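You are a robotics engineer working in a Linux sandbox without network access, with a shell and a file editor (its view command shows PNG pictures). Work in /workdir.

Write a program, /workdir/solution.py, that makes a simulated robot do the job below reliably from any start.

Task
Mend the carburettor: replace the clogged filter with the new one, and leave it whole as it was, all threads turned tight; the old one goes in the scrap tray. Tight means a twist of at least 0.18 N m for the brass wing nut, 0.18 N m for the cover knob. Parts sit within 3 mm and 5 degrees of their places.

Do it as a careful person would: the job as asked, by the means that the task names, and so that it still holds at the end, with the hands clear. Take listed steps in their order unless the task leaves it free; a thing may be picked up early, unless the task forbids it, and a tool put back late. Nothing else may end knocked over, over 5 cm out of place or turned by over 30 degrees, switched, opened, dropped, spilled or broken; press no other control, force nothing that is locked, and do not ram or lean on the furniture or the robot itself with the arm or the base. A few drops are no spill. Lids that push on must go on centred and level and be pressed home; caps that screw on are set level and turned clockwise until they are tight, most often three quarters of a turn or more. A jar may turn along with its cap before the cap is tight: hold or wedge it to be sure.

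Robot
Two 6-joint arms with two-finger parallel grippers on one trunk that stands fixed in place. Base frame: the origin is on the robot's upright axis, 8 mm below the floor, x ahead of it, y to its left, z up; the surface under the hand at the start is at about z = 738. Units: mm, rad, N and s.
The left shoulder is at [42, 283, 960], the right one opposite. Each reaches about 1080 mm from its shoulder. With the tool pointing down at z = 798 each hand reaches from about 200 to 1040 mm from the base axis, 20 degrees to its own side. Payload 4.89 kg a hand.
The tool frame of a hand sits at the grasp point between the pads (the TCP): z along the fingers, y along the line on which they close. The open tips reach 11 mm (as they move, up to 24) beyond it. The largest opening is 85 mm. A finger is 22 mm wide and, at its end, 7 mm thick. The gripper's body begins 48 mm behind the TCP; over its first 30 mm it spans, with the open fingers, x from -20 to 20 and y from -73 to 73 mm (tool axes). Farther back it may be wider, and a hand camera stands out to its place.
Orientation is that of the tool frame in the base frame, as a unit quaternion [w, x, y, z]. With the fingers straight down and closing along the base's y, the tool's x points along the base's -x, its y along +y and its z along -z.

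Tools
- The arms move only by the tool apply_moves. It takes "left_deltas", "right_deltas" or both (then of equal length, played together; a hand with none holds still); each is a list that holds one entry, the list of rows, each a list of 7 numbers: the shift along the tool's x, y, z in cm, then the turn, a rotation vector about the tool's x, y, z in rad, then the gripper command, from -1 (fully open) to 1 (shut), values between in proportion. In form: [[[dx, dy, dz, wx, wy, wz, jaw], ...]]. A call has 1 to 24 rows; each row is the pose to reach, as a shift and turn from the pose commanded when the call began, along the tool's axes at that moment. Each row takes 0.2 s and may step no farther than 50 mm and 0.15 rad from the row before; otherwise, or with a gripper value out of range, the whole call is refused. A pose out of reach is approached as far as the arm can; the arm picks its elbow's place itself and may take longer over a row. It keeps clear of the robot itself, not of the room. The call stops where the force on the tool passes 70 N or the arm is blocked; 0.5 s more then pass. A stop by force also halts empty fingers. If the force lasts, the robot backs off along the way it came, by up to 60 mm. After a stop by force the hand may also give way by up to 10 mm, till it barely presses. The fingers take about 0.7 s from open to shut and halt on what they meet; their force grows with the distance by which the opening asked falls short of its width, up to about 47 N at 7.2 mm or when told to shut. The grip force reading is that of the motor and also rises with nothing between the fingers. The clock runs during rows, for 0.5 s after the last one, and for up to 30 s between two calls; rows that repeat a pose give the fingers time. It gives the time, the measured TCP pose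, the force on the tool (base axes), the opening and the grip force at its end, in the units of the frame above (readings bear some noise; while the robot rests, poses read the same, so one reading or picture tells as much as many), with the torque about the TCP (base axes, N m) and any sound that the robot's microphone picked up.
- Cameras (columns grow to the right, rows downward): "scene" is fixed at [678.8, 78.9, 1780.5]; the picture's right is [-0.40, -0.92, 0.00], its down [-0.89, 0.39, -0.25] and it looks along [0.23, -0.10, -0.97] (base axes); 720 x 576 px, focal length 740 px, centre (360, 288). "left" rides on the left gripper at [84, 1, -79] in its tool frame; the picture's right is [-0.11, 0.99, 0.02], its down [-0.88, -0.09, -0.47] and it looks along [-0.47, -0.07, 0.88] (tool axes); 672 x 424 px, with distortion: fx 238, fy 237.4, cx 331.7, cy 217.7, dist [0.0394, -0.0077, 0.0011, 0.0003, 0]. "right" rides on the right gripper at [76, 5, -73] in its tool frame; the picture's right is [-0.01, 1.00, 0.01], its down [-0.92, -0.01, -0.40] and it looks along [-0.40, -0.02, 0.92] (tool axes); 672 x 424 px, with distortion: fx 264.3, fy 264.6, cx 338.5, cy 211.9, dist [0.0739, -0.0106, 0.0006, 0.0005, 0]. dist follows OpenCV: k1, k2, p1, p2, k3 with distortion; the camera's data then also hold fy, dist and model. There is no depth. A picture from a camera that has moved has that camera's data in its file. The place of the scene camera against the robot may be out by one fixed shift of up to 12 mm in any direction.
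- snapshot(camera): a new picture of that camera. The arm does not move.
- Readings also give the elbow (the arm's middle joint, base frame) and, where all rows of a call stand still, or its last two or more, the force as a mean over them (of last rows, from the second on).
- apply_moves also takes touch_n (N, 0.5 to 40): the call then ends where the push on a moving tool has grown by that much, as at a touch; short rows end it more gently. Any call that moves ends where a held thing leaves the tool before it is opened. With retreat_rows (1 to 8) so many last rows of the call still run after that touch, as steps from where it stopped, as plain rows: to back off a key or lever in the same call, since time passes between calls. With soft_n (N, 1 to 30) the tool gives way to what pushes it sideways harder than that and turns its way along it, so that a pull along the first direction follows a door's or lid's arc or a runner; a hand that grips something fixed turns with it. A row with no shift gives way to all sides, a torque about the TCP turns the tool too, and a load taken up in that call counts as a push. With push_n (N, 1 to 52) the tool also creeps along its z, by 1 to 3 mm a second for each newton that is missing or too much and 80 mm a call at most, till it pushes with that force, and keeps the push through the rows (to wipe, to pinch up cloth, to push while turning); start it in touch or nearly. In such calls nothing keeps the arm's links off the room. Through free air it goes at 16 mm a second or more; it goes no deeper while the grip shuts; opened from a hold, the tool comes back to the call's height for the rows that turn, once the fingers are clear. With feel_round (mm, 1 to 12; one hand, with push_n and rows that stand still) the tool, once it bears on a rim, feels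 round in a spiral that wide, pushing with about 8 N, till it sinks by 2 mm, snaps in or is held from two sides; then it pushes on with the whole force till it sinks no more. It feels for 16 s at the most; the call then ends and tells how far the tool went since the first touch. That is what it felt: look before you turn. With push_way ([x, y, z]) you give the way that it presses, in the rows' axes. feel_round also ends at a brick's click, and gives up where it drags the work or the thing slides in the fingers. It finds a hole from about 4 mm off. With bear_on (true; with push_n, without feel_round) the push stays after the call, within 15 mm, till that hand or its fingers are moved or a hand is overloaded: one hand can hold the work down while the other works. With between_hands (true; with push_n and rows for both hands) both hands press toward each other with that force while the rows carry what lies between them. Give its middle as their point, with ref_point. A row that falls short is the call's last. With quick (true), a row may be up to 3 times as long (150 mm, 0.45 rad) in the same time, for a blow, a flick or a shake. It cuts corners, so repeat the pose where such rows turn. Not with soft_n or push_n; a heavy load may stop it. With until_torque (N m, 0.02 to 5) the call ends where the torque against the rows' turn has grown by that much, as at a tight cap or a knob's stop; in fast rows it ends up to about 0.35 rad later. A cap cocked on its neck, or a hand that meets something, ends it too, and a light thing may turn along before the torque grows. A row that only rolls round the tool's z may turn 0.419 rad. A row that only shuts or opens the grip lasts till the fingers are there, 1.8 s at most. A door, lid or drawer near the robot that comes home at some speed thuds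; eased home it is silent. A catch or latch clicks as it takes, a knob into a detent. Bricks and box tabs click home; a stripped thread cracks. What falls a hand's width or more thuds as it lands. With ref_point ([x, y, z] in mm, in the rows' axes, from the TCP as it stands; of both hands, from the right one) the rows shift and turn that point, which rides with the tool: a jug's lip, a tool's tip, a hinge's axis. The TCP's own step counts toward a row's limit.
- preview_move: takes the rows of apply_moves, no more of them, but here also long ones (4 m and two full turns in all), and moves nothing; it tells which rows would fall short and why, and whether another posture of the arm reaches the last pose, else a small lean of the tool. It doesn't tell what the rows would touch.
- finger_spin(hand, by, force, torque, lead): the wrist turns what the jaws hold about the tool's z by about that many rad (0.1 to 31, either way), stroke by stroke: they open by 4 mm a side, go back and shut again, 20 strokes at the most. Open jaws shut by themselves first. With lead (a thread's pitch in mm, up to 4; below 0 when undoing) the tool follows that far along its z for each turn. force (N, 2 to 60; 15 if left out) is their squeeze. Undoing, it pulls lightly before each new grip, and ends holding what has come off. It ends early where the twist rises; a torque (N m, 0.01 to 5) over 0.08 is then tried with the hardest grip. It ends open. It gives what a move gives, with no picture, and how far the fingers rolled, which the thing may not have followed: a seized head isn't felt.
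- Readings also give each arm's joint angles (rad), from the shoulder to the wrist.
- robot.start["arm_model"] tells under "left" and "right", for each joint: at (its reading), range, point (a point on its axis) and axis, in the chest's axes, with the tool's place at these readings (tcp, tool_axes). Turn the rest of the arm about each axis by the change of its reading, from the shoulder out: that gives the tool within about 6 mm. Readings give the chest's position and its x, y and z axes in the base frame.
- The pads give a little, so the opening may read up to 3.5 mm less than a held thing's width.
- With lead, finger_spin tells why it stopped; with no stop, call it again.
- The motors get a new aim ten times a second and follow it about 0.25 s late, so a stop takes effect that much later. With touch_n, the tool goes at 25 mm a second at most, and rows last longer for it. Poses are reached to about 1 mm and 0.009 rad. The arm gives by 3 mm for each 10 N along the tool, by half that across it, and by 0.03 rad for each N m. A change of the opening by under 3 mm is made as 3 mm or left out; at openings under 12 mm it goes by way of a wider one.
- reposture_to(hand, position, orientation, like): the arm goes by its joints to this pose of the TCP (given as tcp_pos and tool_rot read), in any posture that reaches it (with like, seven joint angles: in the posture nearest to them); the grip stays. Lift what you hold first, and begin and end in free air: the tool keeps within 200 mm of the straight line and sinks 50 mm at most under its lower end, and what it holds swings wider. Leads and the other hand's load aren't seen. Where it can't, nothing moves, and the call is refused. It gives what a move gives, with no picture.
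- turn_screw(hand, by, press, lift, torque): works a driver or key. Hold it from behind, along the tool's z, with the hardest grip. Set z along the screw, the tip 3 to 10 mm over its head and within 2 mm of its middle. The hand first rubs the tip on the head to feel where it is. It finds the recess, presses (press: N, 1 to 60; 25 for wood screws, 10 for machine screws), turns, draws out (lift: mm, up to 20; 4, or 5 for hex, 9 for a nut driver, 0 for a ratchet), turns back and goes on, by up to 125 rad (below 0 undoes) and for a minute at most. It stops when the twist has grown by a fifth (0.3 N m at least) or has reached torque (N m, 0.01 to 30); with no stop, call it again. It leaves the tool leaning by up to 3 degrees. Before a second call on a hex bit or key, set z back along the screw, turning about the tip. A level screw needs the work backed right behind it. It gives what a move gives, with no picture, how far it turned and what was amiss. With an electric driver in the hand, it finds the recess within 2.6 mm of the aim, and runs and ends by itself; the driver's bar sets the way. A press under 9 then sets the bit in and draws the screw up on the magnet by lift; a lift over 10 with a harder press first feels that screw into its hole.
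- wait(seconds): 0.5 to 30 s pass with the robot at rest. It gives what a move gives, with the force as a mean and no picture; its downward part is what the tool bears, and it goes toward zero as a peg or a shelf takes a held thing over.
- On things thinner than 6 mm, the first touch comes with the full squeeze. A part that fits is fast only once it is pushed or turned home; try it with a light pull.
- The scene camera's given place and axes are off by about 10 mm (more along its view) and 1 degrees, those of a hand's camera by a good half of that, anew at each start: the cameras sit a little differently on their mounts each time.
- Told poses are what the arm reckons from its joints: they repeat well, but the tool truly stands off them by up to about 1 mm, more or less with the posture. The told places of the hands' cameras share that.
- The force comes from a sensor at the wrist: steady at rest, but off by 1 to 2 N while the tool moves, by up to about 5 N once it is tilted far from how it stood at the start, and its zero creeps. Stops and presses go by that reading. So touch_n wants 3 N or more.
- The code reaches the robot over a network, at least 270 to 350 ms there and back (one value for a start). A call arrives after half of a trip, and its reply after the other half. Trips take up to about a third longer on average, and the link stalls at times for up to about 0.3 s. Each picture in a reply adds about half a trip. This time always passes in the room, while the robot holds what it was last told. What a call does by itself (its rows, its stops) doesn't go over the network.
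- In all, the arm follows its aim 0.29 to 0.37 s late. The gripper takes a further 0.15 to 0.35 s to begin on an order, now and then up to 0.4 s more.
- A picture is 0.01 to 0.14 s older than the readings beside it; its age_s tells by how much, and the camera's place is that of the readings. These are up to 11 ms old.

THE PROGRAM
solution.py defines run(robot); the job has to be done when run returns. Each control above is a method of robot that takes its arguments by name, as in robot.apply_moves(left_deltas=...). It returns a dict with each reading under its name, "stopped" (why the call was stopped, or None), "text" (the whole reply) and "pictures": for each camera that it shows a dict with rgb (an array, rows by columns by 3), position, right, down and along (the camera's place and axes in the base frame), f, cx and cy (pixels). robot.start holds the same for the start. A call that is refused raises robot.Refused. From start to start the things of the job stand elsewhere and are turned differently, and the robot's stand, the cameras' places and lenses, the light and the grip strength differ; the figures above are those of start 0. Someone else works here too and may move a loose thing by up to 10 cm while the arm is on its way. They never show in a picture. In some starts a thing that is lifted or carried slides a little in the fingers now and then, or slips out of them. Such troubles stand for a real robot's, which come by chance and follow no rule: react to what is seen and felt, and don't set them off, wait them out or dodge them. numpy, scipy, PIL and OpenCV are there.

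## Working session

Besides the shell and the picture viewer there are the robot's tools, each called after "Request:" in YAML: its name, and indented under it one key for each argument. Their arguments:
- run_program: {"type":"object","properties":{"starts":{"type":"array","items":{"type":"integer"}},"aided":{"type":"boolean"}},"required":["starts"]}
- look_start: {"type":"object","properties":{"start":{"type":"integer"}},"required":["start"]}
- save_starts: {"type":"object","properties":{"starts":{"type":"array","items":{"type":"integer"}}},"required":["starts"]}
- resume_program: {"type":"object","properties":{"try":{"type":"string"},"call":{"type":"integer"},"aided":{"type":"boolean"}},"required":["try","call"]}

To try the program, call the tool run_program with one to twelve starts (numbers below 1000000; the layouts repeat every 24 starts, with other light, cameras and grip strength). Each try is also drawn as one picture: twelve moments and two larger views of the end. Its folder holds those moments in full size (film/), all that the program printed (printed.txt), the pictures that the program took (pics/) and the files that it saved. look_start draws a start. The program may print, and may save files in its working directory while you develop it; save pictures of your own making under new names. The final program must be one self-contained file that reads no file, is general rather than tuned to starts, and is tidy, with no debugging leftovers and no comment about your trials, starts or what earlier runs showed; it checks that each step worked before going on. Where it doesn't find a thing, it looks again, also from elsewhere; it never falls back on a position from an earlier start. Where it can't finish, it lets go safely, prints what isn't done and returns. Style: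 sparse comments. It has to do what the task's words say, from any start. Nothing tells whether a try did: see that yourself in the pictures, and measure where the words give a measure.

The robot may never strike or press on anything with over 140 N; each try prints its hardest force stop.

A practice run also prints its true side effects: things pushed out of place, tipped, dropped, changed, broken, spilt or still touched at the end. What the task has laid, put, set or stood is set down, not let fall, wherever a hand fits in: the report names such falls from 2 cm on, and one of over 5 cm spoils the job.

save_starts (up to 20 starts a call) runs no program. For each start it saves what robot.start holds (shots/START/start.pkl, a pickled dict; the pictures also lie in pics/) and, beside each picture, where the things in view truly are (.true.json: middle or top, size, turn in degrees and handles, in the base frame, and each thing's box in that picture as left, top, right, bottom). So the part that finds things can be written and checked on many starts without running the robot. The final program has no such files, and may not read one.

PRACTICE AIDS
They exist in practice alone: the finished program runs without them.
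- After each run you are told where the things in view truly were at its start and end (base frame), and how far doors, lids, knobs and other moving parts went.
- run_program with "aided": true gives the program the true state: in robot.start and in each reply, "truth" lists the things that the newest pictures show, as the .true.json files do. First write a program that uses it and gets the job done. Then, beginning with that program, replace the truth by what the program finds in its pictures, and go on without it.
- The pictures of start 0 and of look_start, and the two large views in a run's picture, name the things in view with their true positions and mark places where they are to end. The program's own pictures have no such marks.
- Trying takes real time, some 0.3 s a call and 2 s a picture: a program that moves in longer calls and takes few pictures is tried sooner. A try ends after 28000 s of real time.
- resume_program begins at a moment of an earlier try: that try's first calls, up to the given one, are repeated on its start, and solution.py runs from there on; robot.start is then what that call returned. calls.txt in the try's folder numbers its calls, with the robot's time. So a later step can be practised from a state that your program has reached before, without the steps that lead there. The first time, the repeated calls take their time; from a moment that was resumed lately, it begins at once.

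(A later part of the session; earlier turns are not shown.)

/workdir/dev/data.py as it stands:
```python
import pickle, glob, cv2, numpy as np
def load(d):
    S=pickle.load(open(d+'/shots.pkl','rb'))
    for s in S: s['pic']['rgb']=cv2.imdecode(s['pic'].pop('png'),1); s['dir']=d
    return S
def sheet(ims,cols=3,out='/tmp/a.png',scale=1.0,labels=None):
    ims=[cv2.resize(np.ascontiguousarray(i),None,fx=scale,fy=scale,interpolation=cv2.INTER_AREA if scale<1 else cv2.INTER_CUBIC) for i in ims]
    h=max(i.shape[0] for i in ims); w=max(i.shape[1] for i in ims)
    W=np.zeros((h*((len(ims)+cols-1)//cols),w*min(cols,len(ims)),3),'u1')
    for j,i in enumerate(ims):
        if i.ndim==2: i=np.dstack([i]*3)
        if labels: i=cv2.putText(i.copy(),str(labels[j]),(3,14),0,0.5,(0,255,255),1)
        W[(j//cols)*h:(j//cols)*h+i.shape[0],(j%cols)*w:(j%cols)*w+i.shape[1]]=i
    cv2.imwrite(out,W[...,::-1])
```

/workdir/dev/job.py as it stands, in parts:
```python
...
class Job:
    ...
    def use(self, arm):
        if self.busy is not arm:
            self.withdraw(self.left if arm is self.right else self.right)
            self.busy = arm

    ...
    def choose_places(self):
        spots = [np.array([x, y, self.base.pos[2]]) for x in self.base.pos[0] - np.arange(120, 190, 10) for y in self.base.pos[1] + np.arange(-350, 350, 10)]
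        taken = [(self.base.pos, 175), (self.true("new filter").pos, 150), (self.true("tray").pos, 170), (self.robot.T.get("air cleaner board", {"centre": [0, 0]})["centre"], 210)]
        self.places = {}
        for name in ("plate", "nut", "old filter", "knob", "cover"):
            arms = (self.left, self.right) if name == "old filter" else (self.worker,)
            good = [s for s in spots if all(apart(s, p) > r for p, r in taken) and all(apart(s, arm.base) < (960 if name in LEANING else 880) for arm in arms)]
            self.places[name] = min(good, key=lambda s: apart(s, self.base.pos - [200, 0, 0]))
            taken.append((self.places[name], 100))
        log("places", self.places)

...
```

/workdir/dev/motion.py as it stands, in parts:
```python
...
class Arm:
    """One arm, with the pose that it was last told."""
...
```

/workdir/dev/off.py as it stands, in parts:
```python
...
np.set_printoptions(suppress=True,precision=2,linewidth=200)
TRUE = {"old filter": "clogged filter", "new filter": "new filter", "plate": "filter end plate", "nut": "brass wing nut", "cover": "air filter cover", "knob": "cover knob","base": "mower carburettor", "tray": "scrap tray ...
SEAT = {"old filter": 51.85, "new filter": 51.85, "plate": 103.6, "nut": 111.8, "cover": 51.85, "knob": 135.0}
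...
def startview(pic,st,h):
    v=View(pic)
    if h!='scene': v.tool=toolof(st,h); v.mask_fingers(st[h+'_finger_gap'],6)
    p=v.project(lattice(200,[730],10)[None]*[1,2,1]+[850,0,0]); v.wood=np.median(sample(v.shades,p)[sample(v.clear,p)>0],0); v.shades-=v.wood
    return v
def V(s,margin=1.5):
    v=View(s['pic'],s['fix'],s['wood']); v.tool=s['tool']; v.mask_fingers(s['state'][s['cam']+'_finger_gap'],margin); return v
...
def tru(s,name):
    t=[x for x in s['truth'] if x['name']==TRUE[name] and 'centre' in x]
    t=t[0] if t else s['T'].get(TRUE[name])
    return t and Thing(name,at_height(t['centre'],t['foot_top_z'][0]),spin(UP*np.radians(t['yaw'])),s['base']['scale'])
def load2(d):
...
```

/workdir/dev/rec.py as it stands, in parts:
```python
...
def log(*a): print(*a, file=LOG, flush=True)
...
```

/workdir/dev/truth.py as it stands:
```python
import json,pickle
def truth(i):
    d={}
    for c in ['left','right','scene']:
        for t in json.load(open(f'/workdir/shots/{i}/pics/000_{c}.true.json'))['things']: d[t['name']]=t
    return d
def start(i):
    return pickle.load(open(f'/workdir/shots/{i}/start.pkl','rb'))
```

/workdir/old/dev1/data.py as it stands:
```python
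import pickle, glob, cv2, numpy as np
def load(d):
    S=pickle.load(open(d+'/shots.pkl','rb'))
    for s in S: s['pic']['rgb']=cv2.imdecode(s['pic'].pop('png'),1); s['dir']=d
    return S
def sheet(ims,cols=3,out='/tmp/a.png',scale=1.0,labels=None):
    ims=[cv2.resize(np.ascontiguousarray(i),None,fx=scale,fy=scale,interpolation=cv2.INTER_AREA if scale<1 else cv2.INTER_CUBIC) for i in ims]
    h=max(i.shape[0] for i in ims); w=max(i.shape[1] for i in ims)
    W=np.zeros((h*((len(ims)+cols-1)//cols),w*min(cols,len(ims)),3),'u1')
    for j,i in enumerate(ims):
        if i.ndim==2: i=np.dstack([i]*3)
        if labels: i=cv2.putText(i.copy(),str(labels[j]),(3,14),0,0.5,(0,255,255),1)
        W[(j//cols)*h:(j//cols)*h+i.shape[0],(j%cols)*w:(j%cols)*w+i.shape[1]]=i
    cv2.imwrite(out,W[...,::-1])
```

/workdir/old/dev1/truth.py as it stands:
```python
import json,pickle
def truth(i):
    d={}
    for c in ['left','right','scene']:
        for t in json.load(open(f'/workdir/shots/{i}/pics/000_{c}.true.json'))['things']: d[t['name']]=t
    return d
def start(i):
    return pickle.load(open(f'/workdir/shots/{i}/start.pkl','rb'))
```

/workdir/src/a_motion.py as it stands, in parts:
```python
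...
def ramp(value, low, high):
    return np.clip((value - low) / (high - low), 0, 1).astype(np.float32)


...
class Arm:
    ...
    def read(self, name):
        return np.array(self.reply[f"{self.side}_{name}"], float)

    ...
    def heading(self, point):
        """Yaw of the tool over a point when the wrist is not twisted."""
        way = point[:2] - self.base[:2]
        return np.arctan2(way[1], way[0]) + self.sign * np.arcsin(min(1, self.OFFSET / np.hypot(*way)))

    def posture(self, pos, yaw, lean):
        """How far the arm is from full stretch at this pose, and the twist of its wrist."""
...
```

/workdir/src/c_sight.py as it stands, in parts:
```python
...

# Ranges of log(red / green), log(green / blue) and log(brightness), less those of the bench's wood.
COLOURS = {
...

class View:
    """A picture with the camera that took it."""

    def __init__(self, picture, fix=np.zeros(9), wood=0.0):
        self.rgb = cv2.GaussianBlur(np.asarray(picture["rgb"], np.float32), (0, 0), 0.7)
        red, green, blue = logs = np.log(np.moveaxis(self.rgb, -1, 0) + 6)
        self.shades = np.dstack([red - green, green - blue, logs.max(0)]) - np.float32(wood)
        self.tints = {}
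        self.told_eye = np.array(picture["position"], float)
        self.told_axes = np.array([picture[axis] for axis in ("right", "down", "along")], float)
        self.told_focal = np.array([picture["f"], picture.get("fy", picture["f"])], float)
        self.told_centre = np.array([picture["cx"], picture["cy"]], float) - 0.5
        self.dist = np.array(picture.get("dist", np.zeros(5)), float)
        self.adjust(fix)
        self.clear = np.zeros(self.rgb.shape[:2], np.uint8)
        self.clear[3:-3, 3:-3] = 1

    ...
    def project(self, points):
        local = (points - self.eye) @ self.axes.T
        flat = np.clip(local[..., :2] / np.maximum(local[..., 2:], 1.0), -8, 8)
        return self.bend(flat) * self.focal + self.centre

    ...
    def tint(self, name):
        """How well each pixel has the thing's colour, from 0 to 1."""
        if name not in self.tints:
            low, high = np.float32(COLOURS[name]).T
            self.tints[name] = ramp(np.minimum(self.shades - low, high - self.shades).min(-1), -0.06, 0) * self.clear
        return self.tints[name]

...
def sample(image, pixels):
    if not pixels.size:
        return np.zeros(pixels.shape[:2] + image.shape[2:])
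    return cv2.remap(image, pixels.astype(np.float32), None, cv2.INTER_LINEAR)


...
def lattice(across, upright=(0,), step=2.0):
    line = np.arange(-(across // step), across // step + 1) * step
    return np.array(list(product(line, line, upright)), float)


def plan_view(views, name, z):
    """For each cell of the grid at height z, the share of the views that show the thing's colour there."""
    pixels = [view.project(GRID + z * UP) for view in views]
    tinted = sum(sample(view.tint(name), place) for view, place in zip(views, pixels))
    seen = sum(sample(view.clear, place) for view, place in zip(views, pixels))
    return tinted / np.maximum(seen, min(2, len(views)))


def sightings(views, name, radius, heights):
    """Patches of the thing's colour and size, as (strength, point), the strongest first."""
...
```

```bash
cd /workdir && grep -v '^      T' runs/021_start2/log.txt | cut -c1-330 | grep -n -A400 '===== old filter' | grep -v snap | sed 's/  */ /g' | cut -d- -f2- | head -75; grep -h TWISTS runs/02[01]_*/log.txt
```

```text
205:===== old filter
 #174 t338 l n3 [ 0. 0. -100.87 0. 0. 0. -0.71] p [684.5, 38.3, 892.4] q6 0.002 F [0.4, 0.3, 0.0] M [-0.06, 0.06, -0.01] g 73.1 0.1 
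 #175 t342 l n11 [ 300.95 272.14 -147.63 0. 0. -0.63 -0.71] p [499.2, 399.7, 1039.8] q6 0.005 F [0.5, 0.1, -0.2] M [-0.03, 0.09, 0.01] g 73.1 0.0 
 #176 t346 r n15 [ -15.82 -566.82 147.63 0.11 0.34 -0.64 -0.75] p [859.7, 37.7, 890.8] q6 -2.677 F [-0.5, 0.6, 0.6] M [-0.08, 0.0, -0.06] g 75.1 0.1 
 #177 t348 r n1 [-8.9 0. 24.38 0. 0. 0. -0.75] p [859.6, 37.7, 864.9] q6 -2.677 F [-0.7, 0.8, 0.6] M [-0.09, -0.02, -0.04] g 75.1 0.0 
track [0.54 1.2 0. ] [[0.71]] [[214]]
 #179 t352 r n2 [-14.32 -1.24 40.55 0. 0. 0. -0.75] {'touch_n': 6} p [860.4, 38.3, 821.9] q6 -2.677 F [-0.4, 0.8, 1.2] M [-0.1, 0.05, -0.04] g 75.1 0.0 
 #180 t353 r n1 [-0.73 -1.49 0.25 0. 0. 0. -0.75] p [859.9, 40.0, 821.2] q6 -2.676 F [-0.5, 0.6, 0.9] M [-0.06, 0.01, -0.02] g 75.1 0.0 
 #181 t355 r n1 [ 0. 0. 0. 0. 0. 0. -0.2] p [859.8, 40.1, 821.3] q6 -2.676 F [-0.33, 0.59, 1.11] M [-0.1, 0.03, -0.04] g 56.0 35.6 
 #183 t360 r n3 [ 33.16 0. -90.85 0. 0. 0. -0.2 ] {'touch_n': 9} p [860.1, 40.4, 917.7] q6 -2.676 F [-0.4, 0.7, -0.3] M [-0.1, 0.0, -0.07] g 56.0 35.7 
 #185 t364 r n9 [-11.95 343.17 -12.88 -0.14 -0. 0.39 -0.2 ] p [820.6, -300.1, 927.4] q6 -2.648 F [0.1, 1.0, 0.1] M [-0.08, 0.09, -0.06] g 56.0 35.6 
 #187 t366 r n3 [ 58.3 -68.52 31.54 0. 0. -0.01 -0.2 ] p [910.4, -270.2, 918.4] q6 -2.623 F [-0.8, 0.0, 0.1] M [0.01, -0.05, -0.01] g 56.0 35.6 
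 #188 t368 r n3 [-30.99 0. 84.88 0. 0. 0. -0.2 ] p [910.7, -270.9, 827.4] q6 -2.623 F [-0.4, 0.1, 0.5] M [0.02, 0.05, 0.0] g 56.0 35.6 
 #190 t370 r n1 [-10.98 -0.1 30.06 -0.01 0. 0.02 -0.2 ] p [910.5, -271.4, 796.2] q6 -2.595 F [0.0, 0.2, 0.6] M [0.01, 0.09, -0.01] g 56.0 35.7 
 #192 t373 r n7 [-8.08 0. 22.15 0. 0. 0. -0.2 ] {'touch_n': 3.5} p [910.4, -271.5, 777.0] q6 -2.595 F [-0.3, 0.2, 1.3] M [0.02, 0.08, 0.0] g 56.0 35.4 ["stopped in row 7 (right hand): the force on the tool changed by as much as was asked; the commanded pose now lies on the row's line, as far along as t"]
set down at -0.6294492392385109
 #193 t374 r n1 [ 0. 0. 0. 0. 0. 0. -0.71] p [910.4, -271.5, 777.1] q6 -2.595 F [-0.11, 0.22, 0.72] M [0.01, 0.09, 0.0] g 72.8 0.1 
 #194 t376 r n2 [ 15.43 0. -42.27 0. 0. 0. -0.71] p [910.6, -271.2, 822.0] q6 -2.595 F [-0.1, 0.4, 0.2] M [-0.05, 0.04, -0.04] g 72.8 0.0 
===== new filter
 #196 t378 r n2 [ 24.13 0. -66.1 -0. 0. 0. -0.71] p [911.2, -270.9, 892.0] q6 -2.594 F [0.1, 0.7, 0.1] M [-0.1, 0.05, -0.05] g 72.8 0.0 
 #197 t381 r n12 [-228.63 311.4 -240.62 -0.05 -0.35 0.31 -0.71] p [500.2, -399.3, 1040.8] q6 -2.588 F [-0.3, -0.4, 0.1] M [0.07, -0.01, 0.01] g 72.8 0.0 
 #198 t384 l n7 [ 0. 0. 0. -0. -0. -2.69 -0.71] p [499.9, 399.7, 1040.0] q6 2.698 F [0.4, 0.4, -0.3] M [-0.09, 0.07, 0.0] g 73.1 0.1 
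 #199 t386 l n9 [279.22 60.02 147.63 -0.04 0.35 0.25 -0.75] p [763.4, 290.2, 892.2] q6 2.667 F [0.0, 1.0, 0.3] M [-0.19, 0.07, -0.04] g 76.0 0.1 
 #200 t388 l n2 [-25.24 0. 69.15 0. 0. 0. -0.75] p [763.5, 290.9, 819.0] q6 2.667 F [-0.1, 1.5, 0.4] M [-0.22, 0.07, -0.07] g 76.0 0.0 
 #202 t390 l n2 [ 25.24 0. -69.15 0. 0. 0. -0.75] p [763.3, 291.1, 892.6] q6 2.667 F [0.2, 0.8, -0.7] M [-0.15, 0.06, -0.05] g 76.0 0.1 
 #203 t391 l n2 [12.35 63.08 4.51 -0.03 0. 0.08 -0.75] p [748.7, 227.6, 892.3] q6 2.67 F [0.2, 1.7, -0.2] M [-0.27, 0.1, -0.08] g 76.0 0.1 
 #204 t392 l n2 [-25.24 0. 69.15 0. 0. 0. -0.75] p [748.8, 227.5, 818.8] q6 2.67 F [0.2, 0.6, -0.1] M [-0.12, 0.09, -0.01] g 76.0 0.1 
 #206 t396 l n2 [-14.74 0. 40.39 0. 0. 0. -0.75] {'touch_n': 6} p [748.5, 227.7, 775.5] q6 2.67 F [-0.1, 1.5, 0.0] M [-0.23, 0.06, -0.07] g 76.0 0.1 
 #207 t397 l n1 [-0.24 0.1 1.77 0. 0. 0. -0.75] p [750.0, 227.7, 773.8] q6 2.67 F [-0.3, 1.3, -0.2] M [-0.2, 0.02, -0.04] g 76.0 0.0 
 #208 t400 l n1 [ 0. 0. 0. 0. 0. 0. -0.2] p [749.9, 227.7, 774.0] q6 2.67 F [-0.34, 1.1, 0.01] M [-0.17, -0.01, -0.02] g 55.7 31.3 
 #210 t402 l n4 [ 49.5 0. -135.59 0. 0. 0. -0.2 ] p [749.5, 227.6, 918.5] q6 2.67 F [-0.1, 1.2, -0.9] M [-0.19, 0.03, -0.07] g 55.7 31.9 
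 #211 t404 l n6 [179.41 103.46 64.43 -0.08 0. 0.22 -0.2 ] p [862.5, 42.2, 919.2] q6 2.648 F [-0.2, 1.5, -0.8] M [-0.25, 0.02, -0.05] g 55.7 32.0 
track [-0.28 -1.17 -0. ] [[0.94]] [[196]]
 #213 t406 l n1 [-0.03 2.18 1.58 0. 0. 0. -0.2 ] p [861.4, 40.2, 917.7] q6 2.651 F [-0.1, 1.5, -0.2] M [-0.24, 0.06, -0.04] g 55.7 32.2 
steered [ -0.03 0.07 -144.89]
 #214 t410 l n2 [-25.39 0. 69.55 0. 0. 0. -0.2 ] {'touch_n': 5} p [861.6, 40.5, 843.5] q6 2.651 F [-0.4, 1.2, 0.2] M [-0.18, 0.02, -0.01] g 55.7 31.8 
 #216 t412 l n1 [-0.53 0.33 1.4 0. 0. 0. -0.2 ] p [860.9, 40.0, 842.3] q6 2.651 F [-0.5, 1.2, 0.1] M [-0.18, 0.02, -0.01] g 55.7 31.4 
 #217 t413 l n1 [-0.37 -0.52 1.46 0. 0. 0. -0.2 ] p [861.8, 40.7, 840.3] q6 2.651 F [-0.4, 1.1, -0.4] M [-0.19, 0.03, -0.02] g 55.7 31.6 
 #218 t414 l n1 [-0.53 0.61 1.4 0. 0. 0. -0.2 ] p [860.9, 39.9, 839.0] q6 2.651 F [-0.1, 1.2, -0.5] M [-0.2, 0.05, -0.03] g 55.7 31.6 
steered [ 0.47 0.37 -66.19]
 #219 t416 l n7 [-7.66 0. 20.99 0. 0. 0. -0.2 ] {'touch_n': 4} p [861.4, 40.3, 822.3] q6 2.651 F [-0.1, 1.3, 0.6] M [-0.21, 0.0, -0.03] g 55.7 32.0 ["stopped in row 7 (left hand): the force on the tool changed by as much as was asked; the commanded pose now lies on the row's line, as far along as th"]
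PUT new filter 0 short 0.7
 #220 t418 l n1 [ 0. 0. 0. 0. 0. 0. -0.71] p [861.4, 40.3, 822.2] q6 2.651 F [-0.16, 1.31, 0.09] M [-0.23, 0.03, -0.04] g 72.5 0.0 
 #221 t419 l n2 [ 15.43 0. -42.27 0. 0. 0. -0.71] p [861.0, 40.8, 867.1] q6 2.651 F [-0.4, 1.2, -0.1] M [-0.19, -0.02, -0.04] g 72.5 0.1 
track [ 0.06 0.29 -0. ] [[0.93]] [[215]]
===== on plate
 #223 t421 l n1 [ 8.6 0. -23.55 0. 0. 0. -0.71] p [861.2, 39.4, 892.0] q6 2.651 F [-0.3, 1.4, -0.9] M [-0.25, 0.0, -0.05] g 72.5 0.0 
 #224 t423 l n3 [ 0. 0. 0. 0. -0.35 0. -0.71] p [860.3, 39.9, 892.4] q6 2.672 F [0.1, -0.1, -0.2] M [-0.01, 0.05, -0.01] g 72.5 0.1 
 #225 t425 l n7 [ 0. 0. 0. 0. 0. 2.65 -0.71] p [861.2, 40.1, 892.7] q6 0.019 F [0.4, 0.6, 0.4] M [-0.12, 0.07, 0.0] g 72.5 0.0 
 #226 t427 l n5 [168.9 -48.12 0. 0. 0. 0.09 -0.75] p [685.0, 38.8, 891.9] q6 0.005 F [0.4, -0.1, 0.0] M [0.03, 0.08, -0.01] g 75.7 0.1 
 #227 t429 l n3 [ 0. 0. 101.44 0. 0. 0. -0.75] p [685.0, 38.8, 790.2] q6 0.003 F [0.1, 0.8, -0.2] M [-0.15, 0.04, 0.01] g 75.7 0.1 
 #229 t432 l n2 [-0.04 0.03 43. 0. 0. -0. -0.75] {'touch_n': 6} p [685.2, 38.8, 747.5] q6 0.003 F [0.3, 0.6, 0.6] M [-0.11, 0.05, 0.0] g 75.7 0.1 
 #230 t433 l n1 [ 0.34 -0.53 1.57 0. 0. 0. -0.75] p [685.5, 38.7, 745.7] q6 0.003 F [0.2, 0.4, 0.6] M [-0.07, 0.05, 0.01] g 75.7 0.1 
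 #231 t435 l n1 [ 0. 0. 0. 0. 0. 0. -0.2] p [685.3, 38.5, 746.0] q6 0.003 F [0.24, 0.18, 0.7] M [-0.05, 0.06, 0.0] g 56.0 36.0 
 #233 t437 l n4 [ 0. 0. -146.01 0. 0. 0. -0.2 ] p [685.2, 38.3, 892.1] q6 0.003 F [0.1, -0.2, -0.7] M [0.02, 0.05, -0.02] g 56.0 35.5 
 #234 t439 l n5 [-167.74 64.48 0. 0. 0. -0.07 -0.2 ] p [864.7, 39.3, 892.5] q6 0.003 F [-0.2, -0.3, -0.7] M [0.0, -0.02, 0.0] g 56.0 36.1 
 #235 t441 l n1 [ 0. 0. 0.72 0. 0. 0. -0.2 ] p [864.4, 39.0, 891.1] q6 0.003 F [0.3, 0.0, -0.4] M [-0.02, 0.08, 0.0] g 56.0 35.2 
track [-0.25 -0.2 -0. ] [[0.91]] [[179]]
 #237 t442 l n1 [ 0.51 -0.97 1.5 0. 0. -0. -0.2 ] p [863.7, 38.0, 890.0] q6 0.003 F [0.5, 0.5, -0.6] M [-0.09, 0.09, 0.0] g 56.0 35.6 
steered [ -0.07 0.22 -144.92]
 #238 t446 l n15 [ 0. 0. 52.3 0. 0. 0. -0.2] {'touch_n': 4} p [863.7, 38.2, 842.8] q6 0.003 F [-0.1, 0.4, 1.2] M [-0.06, 0.07, 0.01] g 56.0 36.0 ["stopped in row 15 (left hand): the force on the tool changed by as much as was asked; the commanded pose now lies on the row's line, as far along as t"]
PUT plate 0 short 0.1
 #239 t448 l n1 [ 0. 0. 0. 0. 0. 0. -0.71] p [863.7, 38.2, 842.8] q6 0.003 F [0.26, 0.27, 0.47] M [-0.04, 0.11, 0.01] g 73.1 0.0 
 #240 t450 l n2 [ 0. 0. -45. 0. 0. 0. -0.71] p [863.6, 38.2, 887.9] q6 0.003 F [0.1, 0.5, -0.1] M [-0.08, 0.04, -0.01] g 73.1 0.0 
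track [ 0.26 -0.3 0. ] [[0.93]] [[176]]
===== on nut
 #242 t451 l n1 [ 0. 0. -4.57 0. 0. 0. -0.71] p [863.8, 38.3, 892.2] q6 0.003 F [0.5, 0.4, -0.3] M [-0.06, 0.11, -0.04] g 73.1 0.0 
 #243 t453 l n5 [ 132.78 -143.77 0. 0. 0. 0.19 -0.02] p [695.1, -61.7, 891.7] q6 0.003 F [0.7, 0.3, -0.2] M [-0.07, 0.13, -0.02] g 44.1 0.1 
 #244 t455 l n3 [-0. -0. 94.98 0. 0. 0. -0.02] p [695.2, -61.4, 797.2] q6 0.003 F [0.1, 0.5, 0.2] M [-0.09, 0.03, 0.0] g 44.1 0.2 
 #246 t458 l n2 [ 0.01 0.01 43. 0. 0. 0. -0.02] {'touch_n': 6} p [695.6, -61.8, 753.4] q6 0.003 F [-0.1, 0.3, 0.1] M [-0.07, 0.0, 0.01] g 44.1 0.1 
 #247 t460 l n1 [ 0.95 -0.37 1.01 0. 0. 0. -0.02] p [695.0, -60.9, 753.6] q6 0.002 F [0.0, 0.4, -0.3] M [-0.05, 0.01, 0.01] g 44.1 0.0 
 #248 t462 l n1 [0. 0. 0. 0. 0. 0. 1.] p [695.0, -61.0, 753.3] q6 0.003 F [0.26, 0.19, 0.25] M [-0.01, 0.03, 0.0] g 14.5 54.5 
 #250 t464 l n4 [ 0. 0. -144.18 0. 0. 0. 1. ] p [694.4, -61.0, 897.7] q6 0.003 F [0.5, 0.3, -0.4] M [-0.05, 0.07, -0.03] g 14.5 54.8 
 #251 t466 l n5 [-104.61 167.03 -1. 0. 0. -0.19 1. ] p [863.3, 38.4, 899.2] q6 0.002 F [-0.4, 0.0, 0.2] M [-0.03, -0.03, -0.02] g 14.5 54.9 
track [-0.01 0.46 -0. ] [[0.89]] [[179]]
TWISTS nut 12 [0.15 0.19 0.15 0.12 0.13 0.23 0.29 0.29 0.47 0.46]
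TWISTS knob 8 [0.18 0.24 0.33 0.39 0.47]
TWISTS nut 14 [0.2  0.25 0.42 0.54]
TWISTS knob 6 [0.03 0.22 0.18 0.45 0.41]
TWISTS nut 13 [0.12 0.18 0.27 0.29 0.43 0.41]
TWISTS knob 6 [0.12 0.22 0.28 0.31 0.35 0.48]
TWISTS nut 12 [0.16 0.23 0.21 0.17 0.12 0.05 0.13 0.28 0.37 0.4 ]
TWISTS knob 6 [0.16 0.16 0.29 0.32 0.35 0.41]
TWISTS nut 13 [0.22 0.28 0.34 0.29 0.25 0.22 0.17 0.31 0.44]
TWISTS knob 7 [0.1  0.21 0.28 0.37 0.28 0.26 0.46]
```

```bash
cd /workdir && python - <<'E'
import sys; sys.path.insert(0,'dev')
from truth import *
from data import *
ims=[start(i)['pictures']['scene']['rgb'] for i in range(24)]
sheet(ims,6,scale=0.42,labels=list(range(24)))
E
```

```text
(no output)
```

View /tmp/a.png

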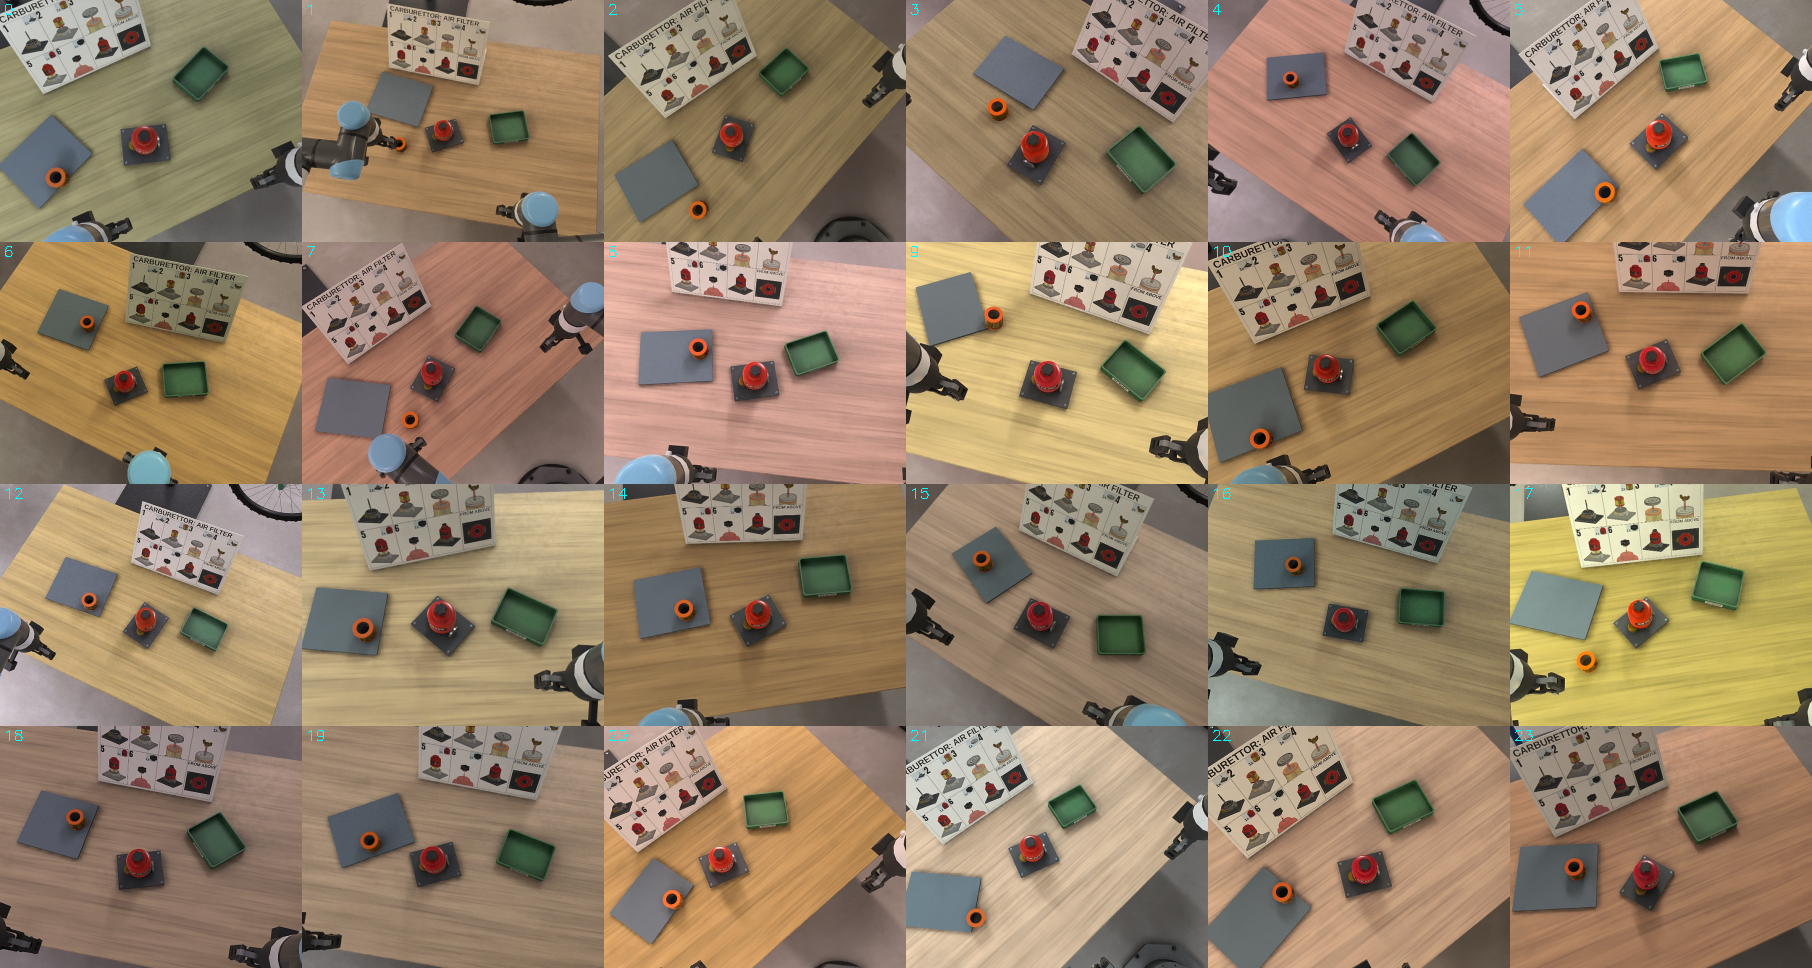

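```bash
cd /workdir && cat > /tmp/t.py <<'E'
exec(open('dev/off.py').read())
from truth import *
class R: pass
r=R(); r.start=start(0)
for side in('left','right'):
    a=Arm(r,side); p=np.array([1000,0,800.])
    print(side,a.base,[(t,np.round(a.posture(p,a.heading(p)+t,.7),2)) for t in(-2.7,-2.25,2.25,2.7)])
ims=[]
for i in range(40):
    s=start(i); t=truth(i); c=t['mower carburettor']; z=c['foot_top_z'][0]
    vs=[startview(s['pictures'][h],s,h) for h in('left','right','scene')]
    w=plan_view(vs,'wood',z); tr=np.minimum(plan_view(vs,'tray',z),plan_view(vs,'tray',z+26))
    si=sightings(vs,'cover',38,range(790,880,10))
    print(i,np.array(s['left_tcp_pos']),np.array(s['right_tcp_pos']),[round(float(x[0]),2) for x in si[:3]],si[0][1]-c['centre'] if si else None) if i%4==0 else None
    im=np.dstack([w*200,np.maximum(w*200,tr*255),w*200]).astype('u1')
    cv2.circle(im,(int((c['centre'][0]-300)/3),int((c['centre'][1]+750)/3)),58,(255,0,0),2)
    ims.append(im.transpose(1,0,2)[::-1,::-1])
sheet(ims,8,scale=.45,labels=list(range(40)))
E
python /tmp/t.py
```

```text
left [ 60.  420.1 959.9] [(-2.7, array([ 4.49, -2.73])), (-2.25, array([-39.76,  -2.25])), (2.25, array([-4.77,  2.24])), (2.7, array([24.73,  2.73]))]
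right [  60.  -419.9  959.9] [(-2.7, array([24.81, -2.73])), (-2.25, array([-4.69, -2.24])), (2.25, array([-39.68,   2.25])), (2.7, array([4.57, 2.73]))]
0 [ 656.8  205.3 1055.8] [ 624.7 -216.9 1029.2] [0.1] [ -6.   1. -21.]
4 [ 531.8  178.  1103.9] [ 672.2 -257.1 1015.9] [0.36, 0.09] [-20. -28.  38.]
8 [ 517.5  215.1 1051.4] [ 513.3 -225.3 1107.4] [0.29, 0.16, 0.11] [-16.  28.  27.]
12 [ 591.7  375.5 1068.8] [ 546.  -128.7 1106.9] [0.12, 0.08] [-24.  -5. -21.]
16 [ 619.4  278.6 1043.8] [ 535.1 -167.8 1031.4] [0.09] [ -6. -21.   6.]
20 [ 638.1  274.8 1018.7] [ 509.9 -231.9 1081.8] [0.19, 0.12, 0.12] [ 288. -159.   -2.]
24 [ 615.   304.1 1051.6] [ 526.4 -194.1 1036.2] [0.12] [ 21. -11. -21.]
28 [ 602.5  192.1 1094.1] [ 584.4 -265.2 1077. ] [0.3, 0.21, 0.1] [-14.   5.  28.]
32 [ 653.6  335.8 1096. ] [ 652.9 -217.4 1023.8] [0.36, 0.16, 0.13] [-7. -2. 37.]
36 [ 590.7  384.3 1048.5] [ 580.2 -131.2 1110. ] [0.12] [ -3.  25. -21.]
```

View /tmp/a.png

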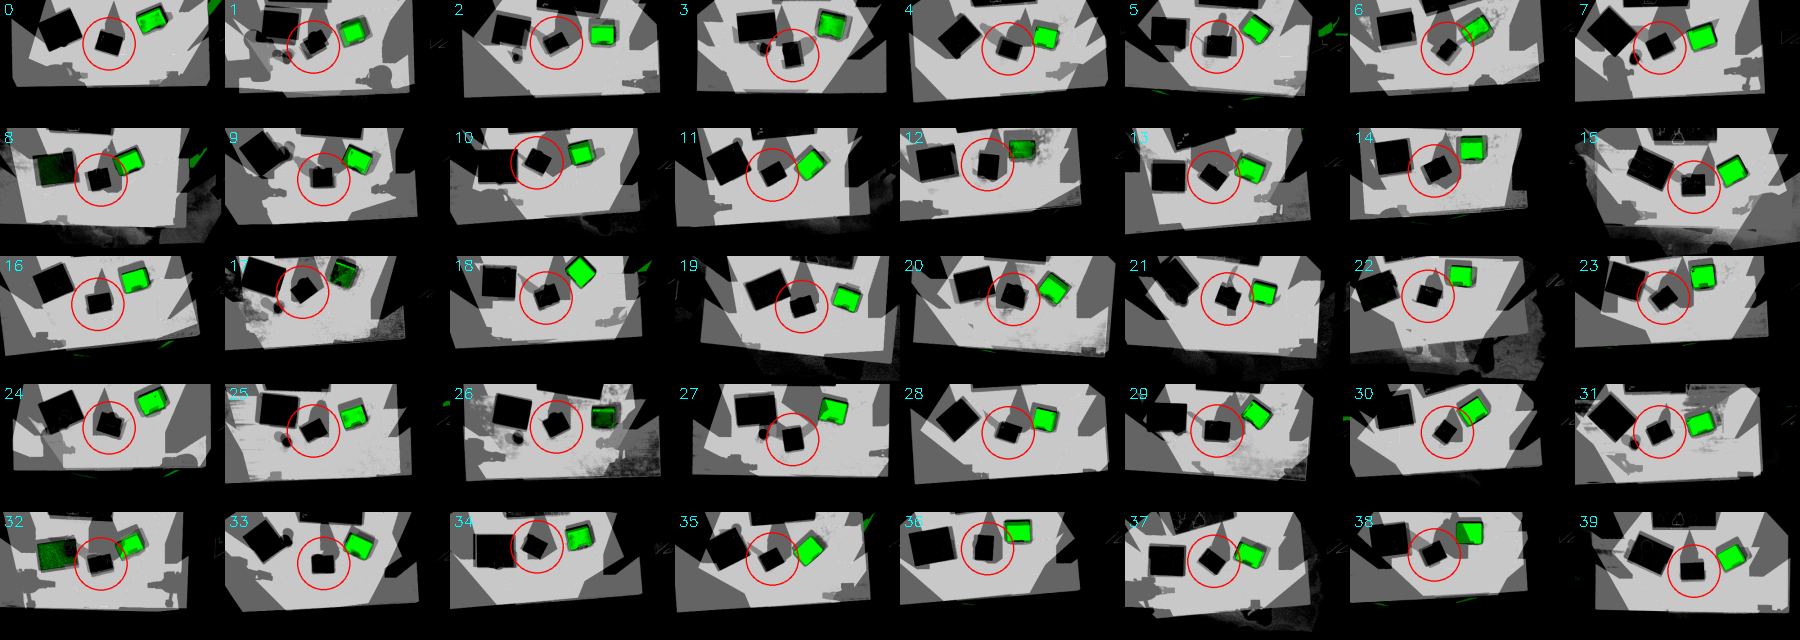

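```bash
cd /workdir && cat > /tmp/t.py <<'E'
exec(open('dev/off.py').read())
from truth import *
import matplotlib; matplotlib.use('Agg'); import matplotlib.pyplot as plt
D={}
for i in range(40):
    s=start(i); t=truth(i); c=t['mower carburettor']; z=c['foot_top_z'][0]
    for h in('left','right','scene'):
        v=startview(s['pictures'][h],s,h)
        tr=t['scrap tray']; P={'tray':np.array(tr.get('top') or tr['centre'])+lattice(30,[15],6),'cover':np.array(c['centre'])+lattice(25,[35],6)}
        b=t.get('air cleaner board')
        if b: P['board']=np.array(b['centre'])+lattice(60,[5],10)
        elif t['new filter']['foot_top_z'][0]>z+7 and i%24==8: P['board']=np.array([880,370,z])+lattice(40,[5],10)
        for k,p in P.items():
            px=v.project(p[None]); m=sample(v.clear,px)>0
            if m.mean()>.7: D.setdefault(k,[]).append([*(np.median(sample(v.shades,px)[m],0)+v.wood),*v.wood,i])
f,ax=plt.subplots(1,3,figsize=(15,5))
for k,X in D.items():
    X=np.array(X)
    for a,w in zip(ax,(0,.5,1)): a.plot(X[:,0]-w*X[:,3],X[:,1]-w*X[:,4],'.',label=k); a.grid(True)
    print(k,[np.polyfit(X[:,3+j],X[:,j],1) for j in range(3)])
ax[0].plot(X[:,3],X[:,4],'k.'); ax[0].legend(); plt.tight_layout(); plt.savefig('/tmp/a.png',dpi=80)
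E
python /tmp/t.py
```

```text
Traceback (most recent call last):
  File "/tmp/t.py", line 3, in <module>
    import matplotlib; matplotlib.use('Agg'); import matplotlib.pyplot as plt
    ^^^^^^^^^^^^^^^^^
ModuleNotFoundError: No module named 'matplotlib'
```

View /tmp/a.png

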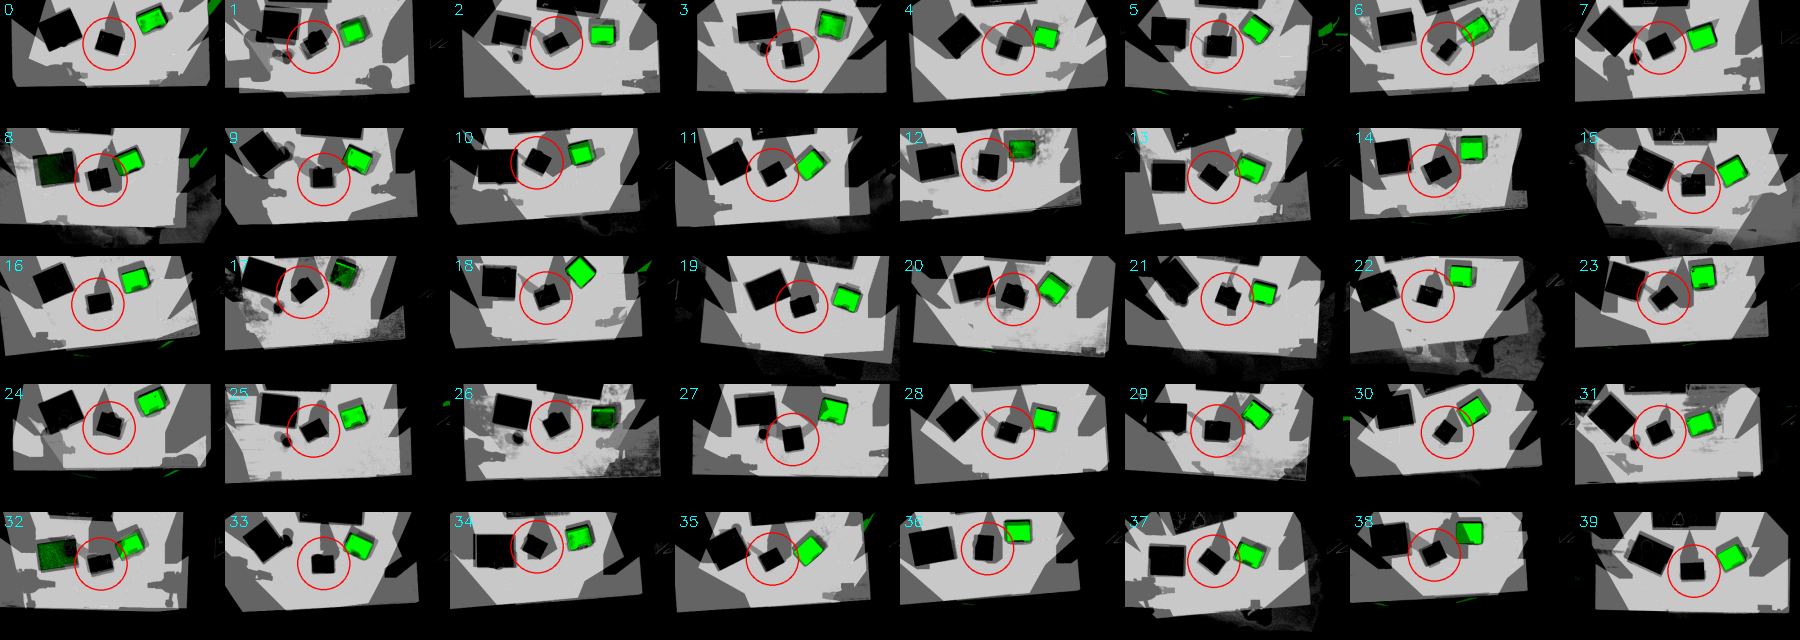

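```bash
cd /workdir && cat > dev/col.py <<'E'
exec(open('dev/off.py').read())
from truth import *
D={}
for i in range(40):
    s=start(i); t=truth(i); c=t['mower carburettor']; z=c['foot_top_z'][0]
    for h in('left','right','scene'):
        v=startview(s['pictures'][h],s,h)
        tr=t['scrap tray']; P={'tray':np.array(tr.get('top') or tr['centre'])+lattice(30,[15],6)}
        b=t.get('air cleaner board')
        if b: P['board']=np.array(b['centre'])+lattice(60,[5],10)
        elif i%24==8: P['board']=np.array([880,370,z])+lattice(40,[5],10)
        D.setdefault('wood',[]).append([*v.wood,*v.wood,i])
        for k,p in P.items():
            px=v.project(p[None]); m=sample(v.clear,px)>0
            if m.mean()>.7: D.setdefault(k,[]).append([*(np.median(sample(v.shades,px)[m],0)+v.wood),*v.wood,i])
for d in sorted(glob.glob('runs/02[01]_*')):
    for s in load2(d):
        n=[n for n in SEAT if s['tag'].endswith(n)]
        if 'fix' in s and n and s['tag'].startswith(('left','locate')):
            n=n[0]; t=tru(s,n); v=V(s); p=t.cloud; p=t.middle+(p-t.middle)*.85; px=v.project(p[None]); m=sample(v.clear,px)>0
            if m.mean()>.5: D.setdefault(n,[]).append([*(np.median(sample(v.shades,px)[m],0)+s['wood']),*s['wood'],0])
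pickle.dump(D,open('/tmp/col.pkl','wb'))
C={'tray':(0,160,0),'board':(0,0,255),'wood':(200,160,100),'cover':(255,0,0),'new filter':(255,120,0),'old filter':(110,50,0),'nut':(190,190,0),'plate':(0,200,220),'knob':(0,0,0)}
ims=[]
for w in(0,.5,1):
    im=np.full((600,600,3),255,'u1'); P=lambda a,b:(int(250+a*330),int(400-b*330))
    for g in np.arange(-.6,1.3,.2):
        cv2.line(im,P(g,-2),P(g,2),(150,)*3 if abs(g)<.01 else (225,)*3); cv2.line(im,P(-2,g),P(2,g),(150,)*3 if abs(g)<.01 else (225,)*3)
    for k,X in D.items():
        for x in X: cv2.circle(im,P(x[0]-w*x[3],x[1]-w*x[4]),2,C[k],-1)
    ims.append(im)
for k,X in D.items(): X=np.array(X); print(k,[np.polyfit(X[:,3+j],X[:,j],1) for j in range(3)])
sheet(ims)
E
python dev/col.py
```

```text
wood [array([1., 0.]), array([1., 0.]), array([ 1., -0.])]
tray [array([ 0.46, -0.4 ]), array([0.27, 0.25]), array([0.76, 0.8 ])]
board [array([ 0.63, -0.16]), array([ 0.22, -0.08]), array([0.65, 1.46])]
knob [array([ 0.59, -0.06]), array([ 0.25, -0.03]), array([0.46, 1.65])]
cover [array([0.89, 1.28]), array([0.78, 0.09]), array([0.95, 0.27])]
nut [array([0.52, 0.15]), array([0.43, 0.54]), array([0.64, 1.42])]
plate [array([ 0.58, -0.07]), array([ 0.19, -0.02]), array([ 1.15, -0.67])]
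old filter [array([0.52, 0.26]), array([0.79, 0.13]), array([ 1.4 , -2.92])]
new filter [array([0.88, 0.59]), array([1.05, 0.47]), array([0.81, 0.85])]
```

View /tmp/a.png

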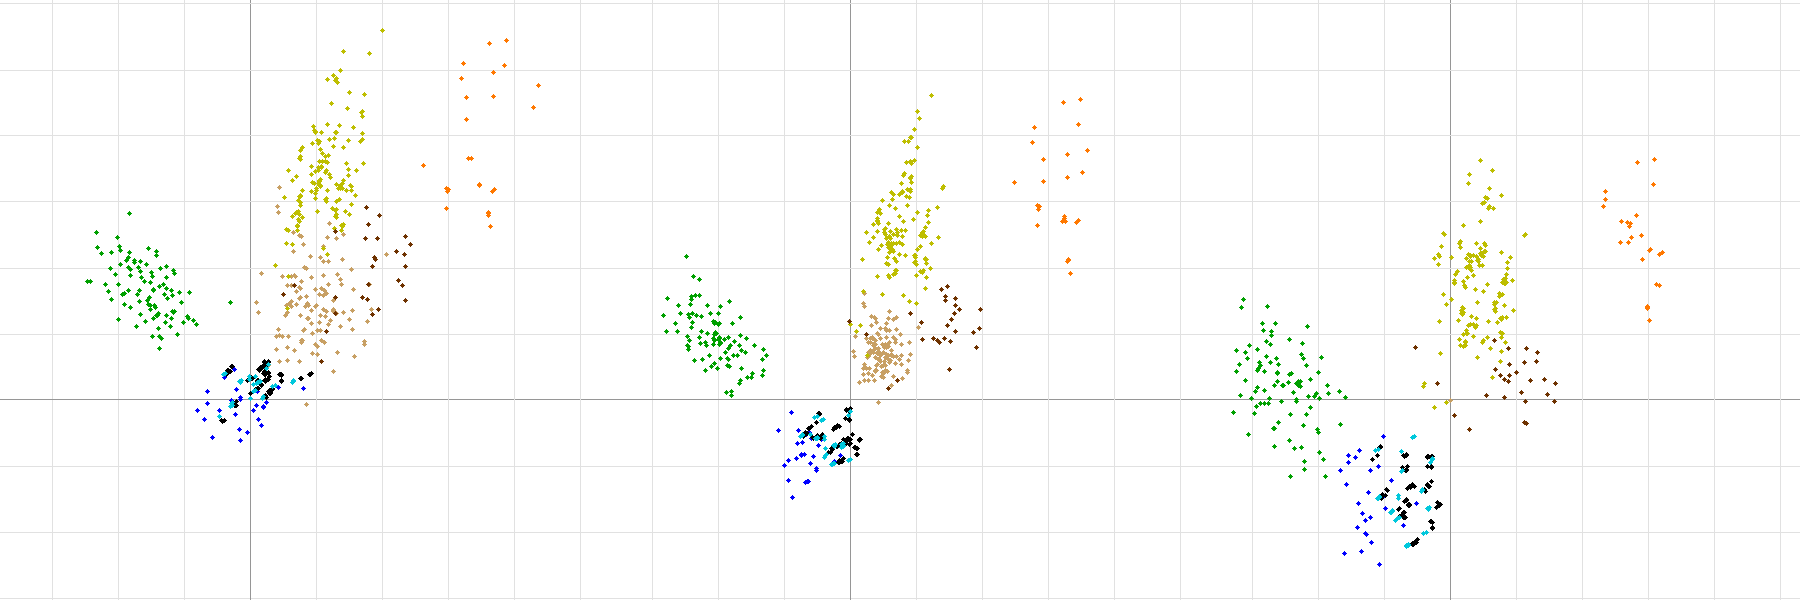

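```bash
cd /workdir && python - <<'E'
import re
p='src/c_sight.py'; s=open(p).read()
a=s.index('# Ranges of log'); b=s.index('class View')
s=s[:a]+'''# Ranges of log(red / green), log(green / blue) and log(brightness), less the cast that the bench's wood shows.
CAST = np.array([0.55, 0.3, 1.0])
COLOURS = {
    "wood": [(-0.04, 0.04), (-0.07, 0.05), (-0.6, 0.3)],
    "tray": [(-1.0, -0.22), (0.06, 0.7), (-1.9, 0.1)],
    "cover": [(0.9, 3.0), (-0.6, 0.75), (-1.3, 0.6)],
    "new filter": [(0.0, 0.95), (0.42, 2.2), (-0.9, 0.6)],
    "old filter": [(0.2, 0.52), (0.05, 0.55), (-1.7, -0.15)],
    "nut": [(0.0, 0.36), (0.38, 1.7), (-1.1, 0.6)],
    "plate": [(-0.2, 0.04), (-0.2, 0.05), (-0.5, 0.8)],
    "knob": [(-0.2, 0.05), (-0.2, 0.06), (-1.9, -0.3)],
    "base": [(-0.25, 0.05), (-0.3, 0.06), (-1.9, -0.2)],
}


'''+s[b:]
s=s.replace('''logs.max(0)]) - np.float32(wood)
        self.tints = {}''','''logs.max(0)])
        self.wood, self.tints = wood, {}''')
s=s.replace("wood=0.0):","wood=np.zeros(3)):")
s=s.replace('''            low, high = np.float32(COLOURS[name]).T
            self.tints[name] = ramp(np.minimum(self.shades - low, high - self.shades).min(-1), -0.06, 0) * self.clear
''','''            cast, where = (1, self.clear) if name == "wood" else (CAST, self.clear - self.tint("wood"))
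            low, high = np.float32(np.transpose(COLOURS[name]) + cast * self.wood)
            self.tints[name] = ramp(np.minimum(self.shades - low, high - self.shades).min(-1), -0.06, 0) * where
''')
open(p,'w').write(s)
p='dev/off.py'; s=open(p).read(); s=s.replace("; v.shades-=v.wood",""); open(p,'w').write(s)
E
cat > /tmp/t.py <<'E'
exec(open('dev/off.py').read())
from truth import *
D={};T={}
for d in sorted(glob.glob('runs/02[01]_*')):
    for s in load2(d):
        n=[n for n in SEAT if s['tag'].endswith(n)]
        if 'fix' in s and n and s['tag'].startswith(('left','locate')):
            n=n[0]; t=tru(s,n); v=V(s); p=t.cloud; p=t.middle+(p-t.middle)*.85; px=v.project(p[None]); m=sample(v.clear,px)>0
            if m.mean()>.5: D.setdefault(n,[]).append((sample(v.shades,px)[m]-CAST*s['wood'])[::10]); T.setdefault(n,[]).append([sample(v.tint(n),px)[m].mean(),v.tint(n).mean()])
for k,X in D.items(): X=np.vstack(X); print(k,np.percentile(X,[10,25,50,75,90],axis=0).T.round(2).tolist(),'tint',np.percentile(T[k],[0,10,50,100],axis=0).T.round(2).tolist())
ims=[]
for i in range(40):
    s=start(i); t=truth(i); c=t['mower carburettor']; z=c['foot_top_z'][0]
    vs=[startview(s['pictures'][h],s,h) for h in('left','right','scene')]
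    tr=np.minimum(plan_view(vs,'tray',z),plan_view(vs,'tray',z+26))
    im=np.dstack([plan_view(vs,'new filter',z+30)*255,tr*255,plan_view(vs,'cover',z+100)*255]).astype('u1')
    ims.append(im.transpose(1,0,2)[::-1,::-1])
sheet(ims,8,scale=.4,labels=list(range(40)))
E
python /tmp/t.py
```

```text
knob [[-0.12, -0.08, -0.04, -0.01, 0.03], [-0.09, -0.07, -0.05, -0.01, 0.02], [-1.5, -1.37, -1.17, -0.93, -0.78]] tint [[0.83, 0.87, 0.94, 1.0], [0.01, 0.05, 0.08, 0.23]]
cover [[1.02, 1.21, 1.31, 1.42, 1.49], [-0.11, 0.13, 0.25, 0.4, 0.51], [-0.2, -0.09, -0.01, 0.09, 0.16]] tint [[0.73, 0.9, 0.93, 0.97], [0.02, 0.02, 0.03, 0.03]]
nut [[-0.13, -0.06, 0.14, 0.2, 0.25], [-0.09, -0.01, 0.58, 0.76, 0.94], [-0.93, -0.68, -0.43, -0.2, 0.03]] tint [[0.4, 0.53, 0.57, 0.98], [0.0, 0.0, 0.01, 0.02]]
plate [[-0.13, -0.1, -0.07, -0.04, -0.01], [-0.1, -0.09, -0.07, -0.03, 0.01], [-0.46, -0.16, 0.06, 0.27, 0.37]] tint [[0.75, 0.87, 0.92, 1.0], [0.02, 0.03, 0.08, 0.34]]
old filter [[-0.24, -0.06, 0.26, 0.33, 0.37], [-0.05, 0.1, 0.27, 0.36, 0.41], [-2.62, -1.71, -0.77, -0.52, -0.43]] tint [[0.47, 0.49, 0.54, 0.69], [0.01, 0.01, 0.02, 0.04]]
new filter [[-0.05, 0.12, 0.59, 0.68, 0.72], [-0.07, 0.1, 0.55, 0.79, 1.14], [-2.03, -1.23, -0.15, 0.16, 0.25]] tint [[0.52, 0.53, 0.56, 0.85], [0.02, 0.02, 0.02, 0.03]]
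```

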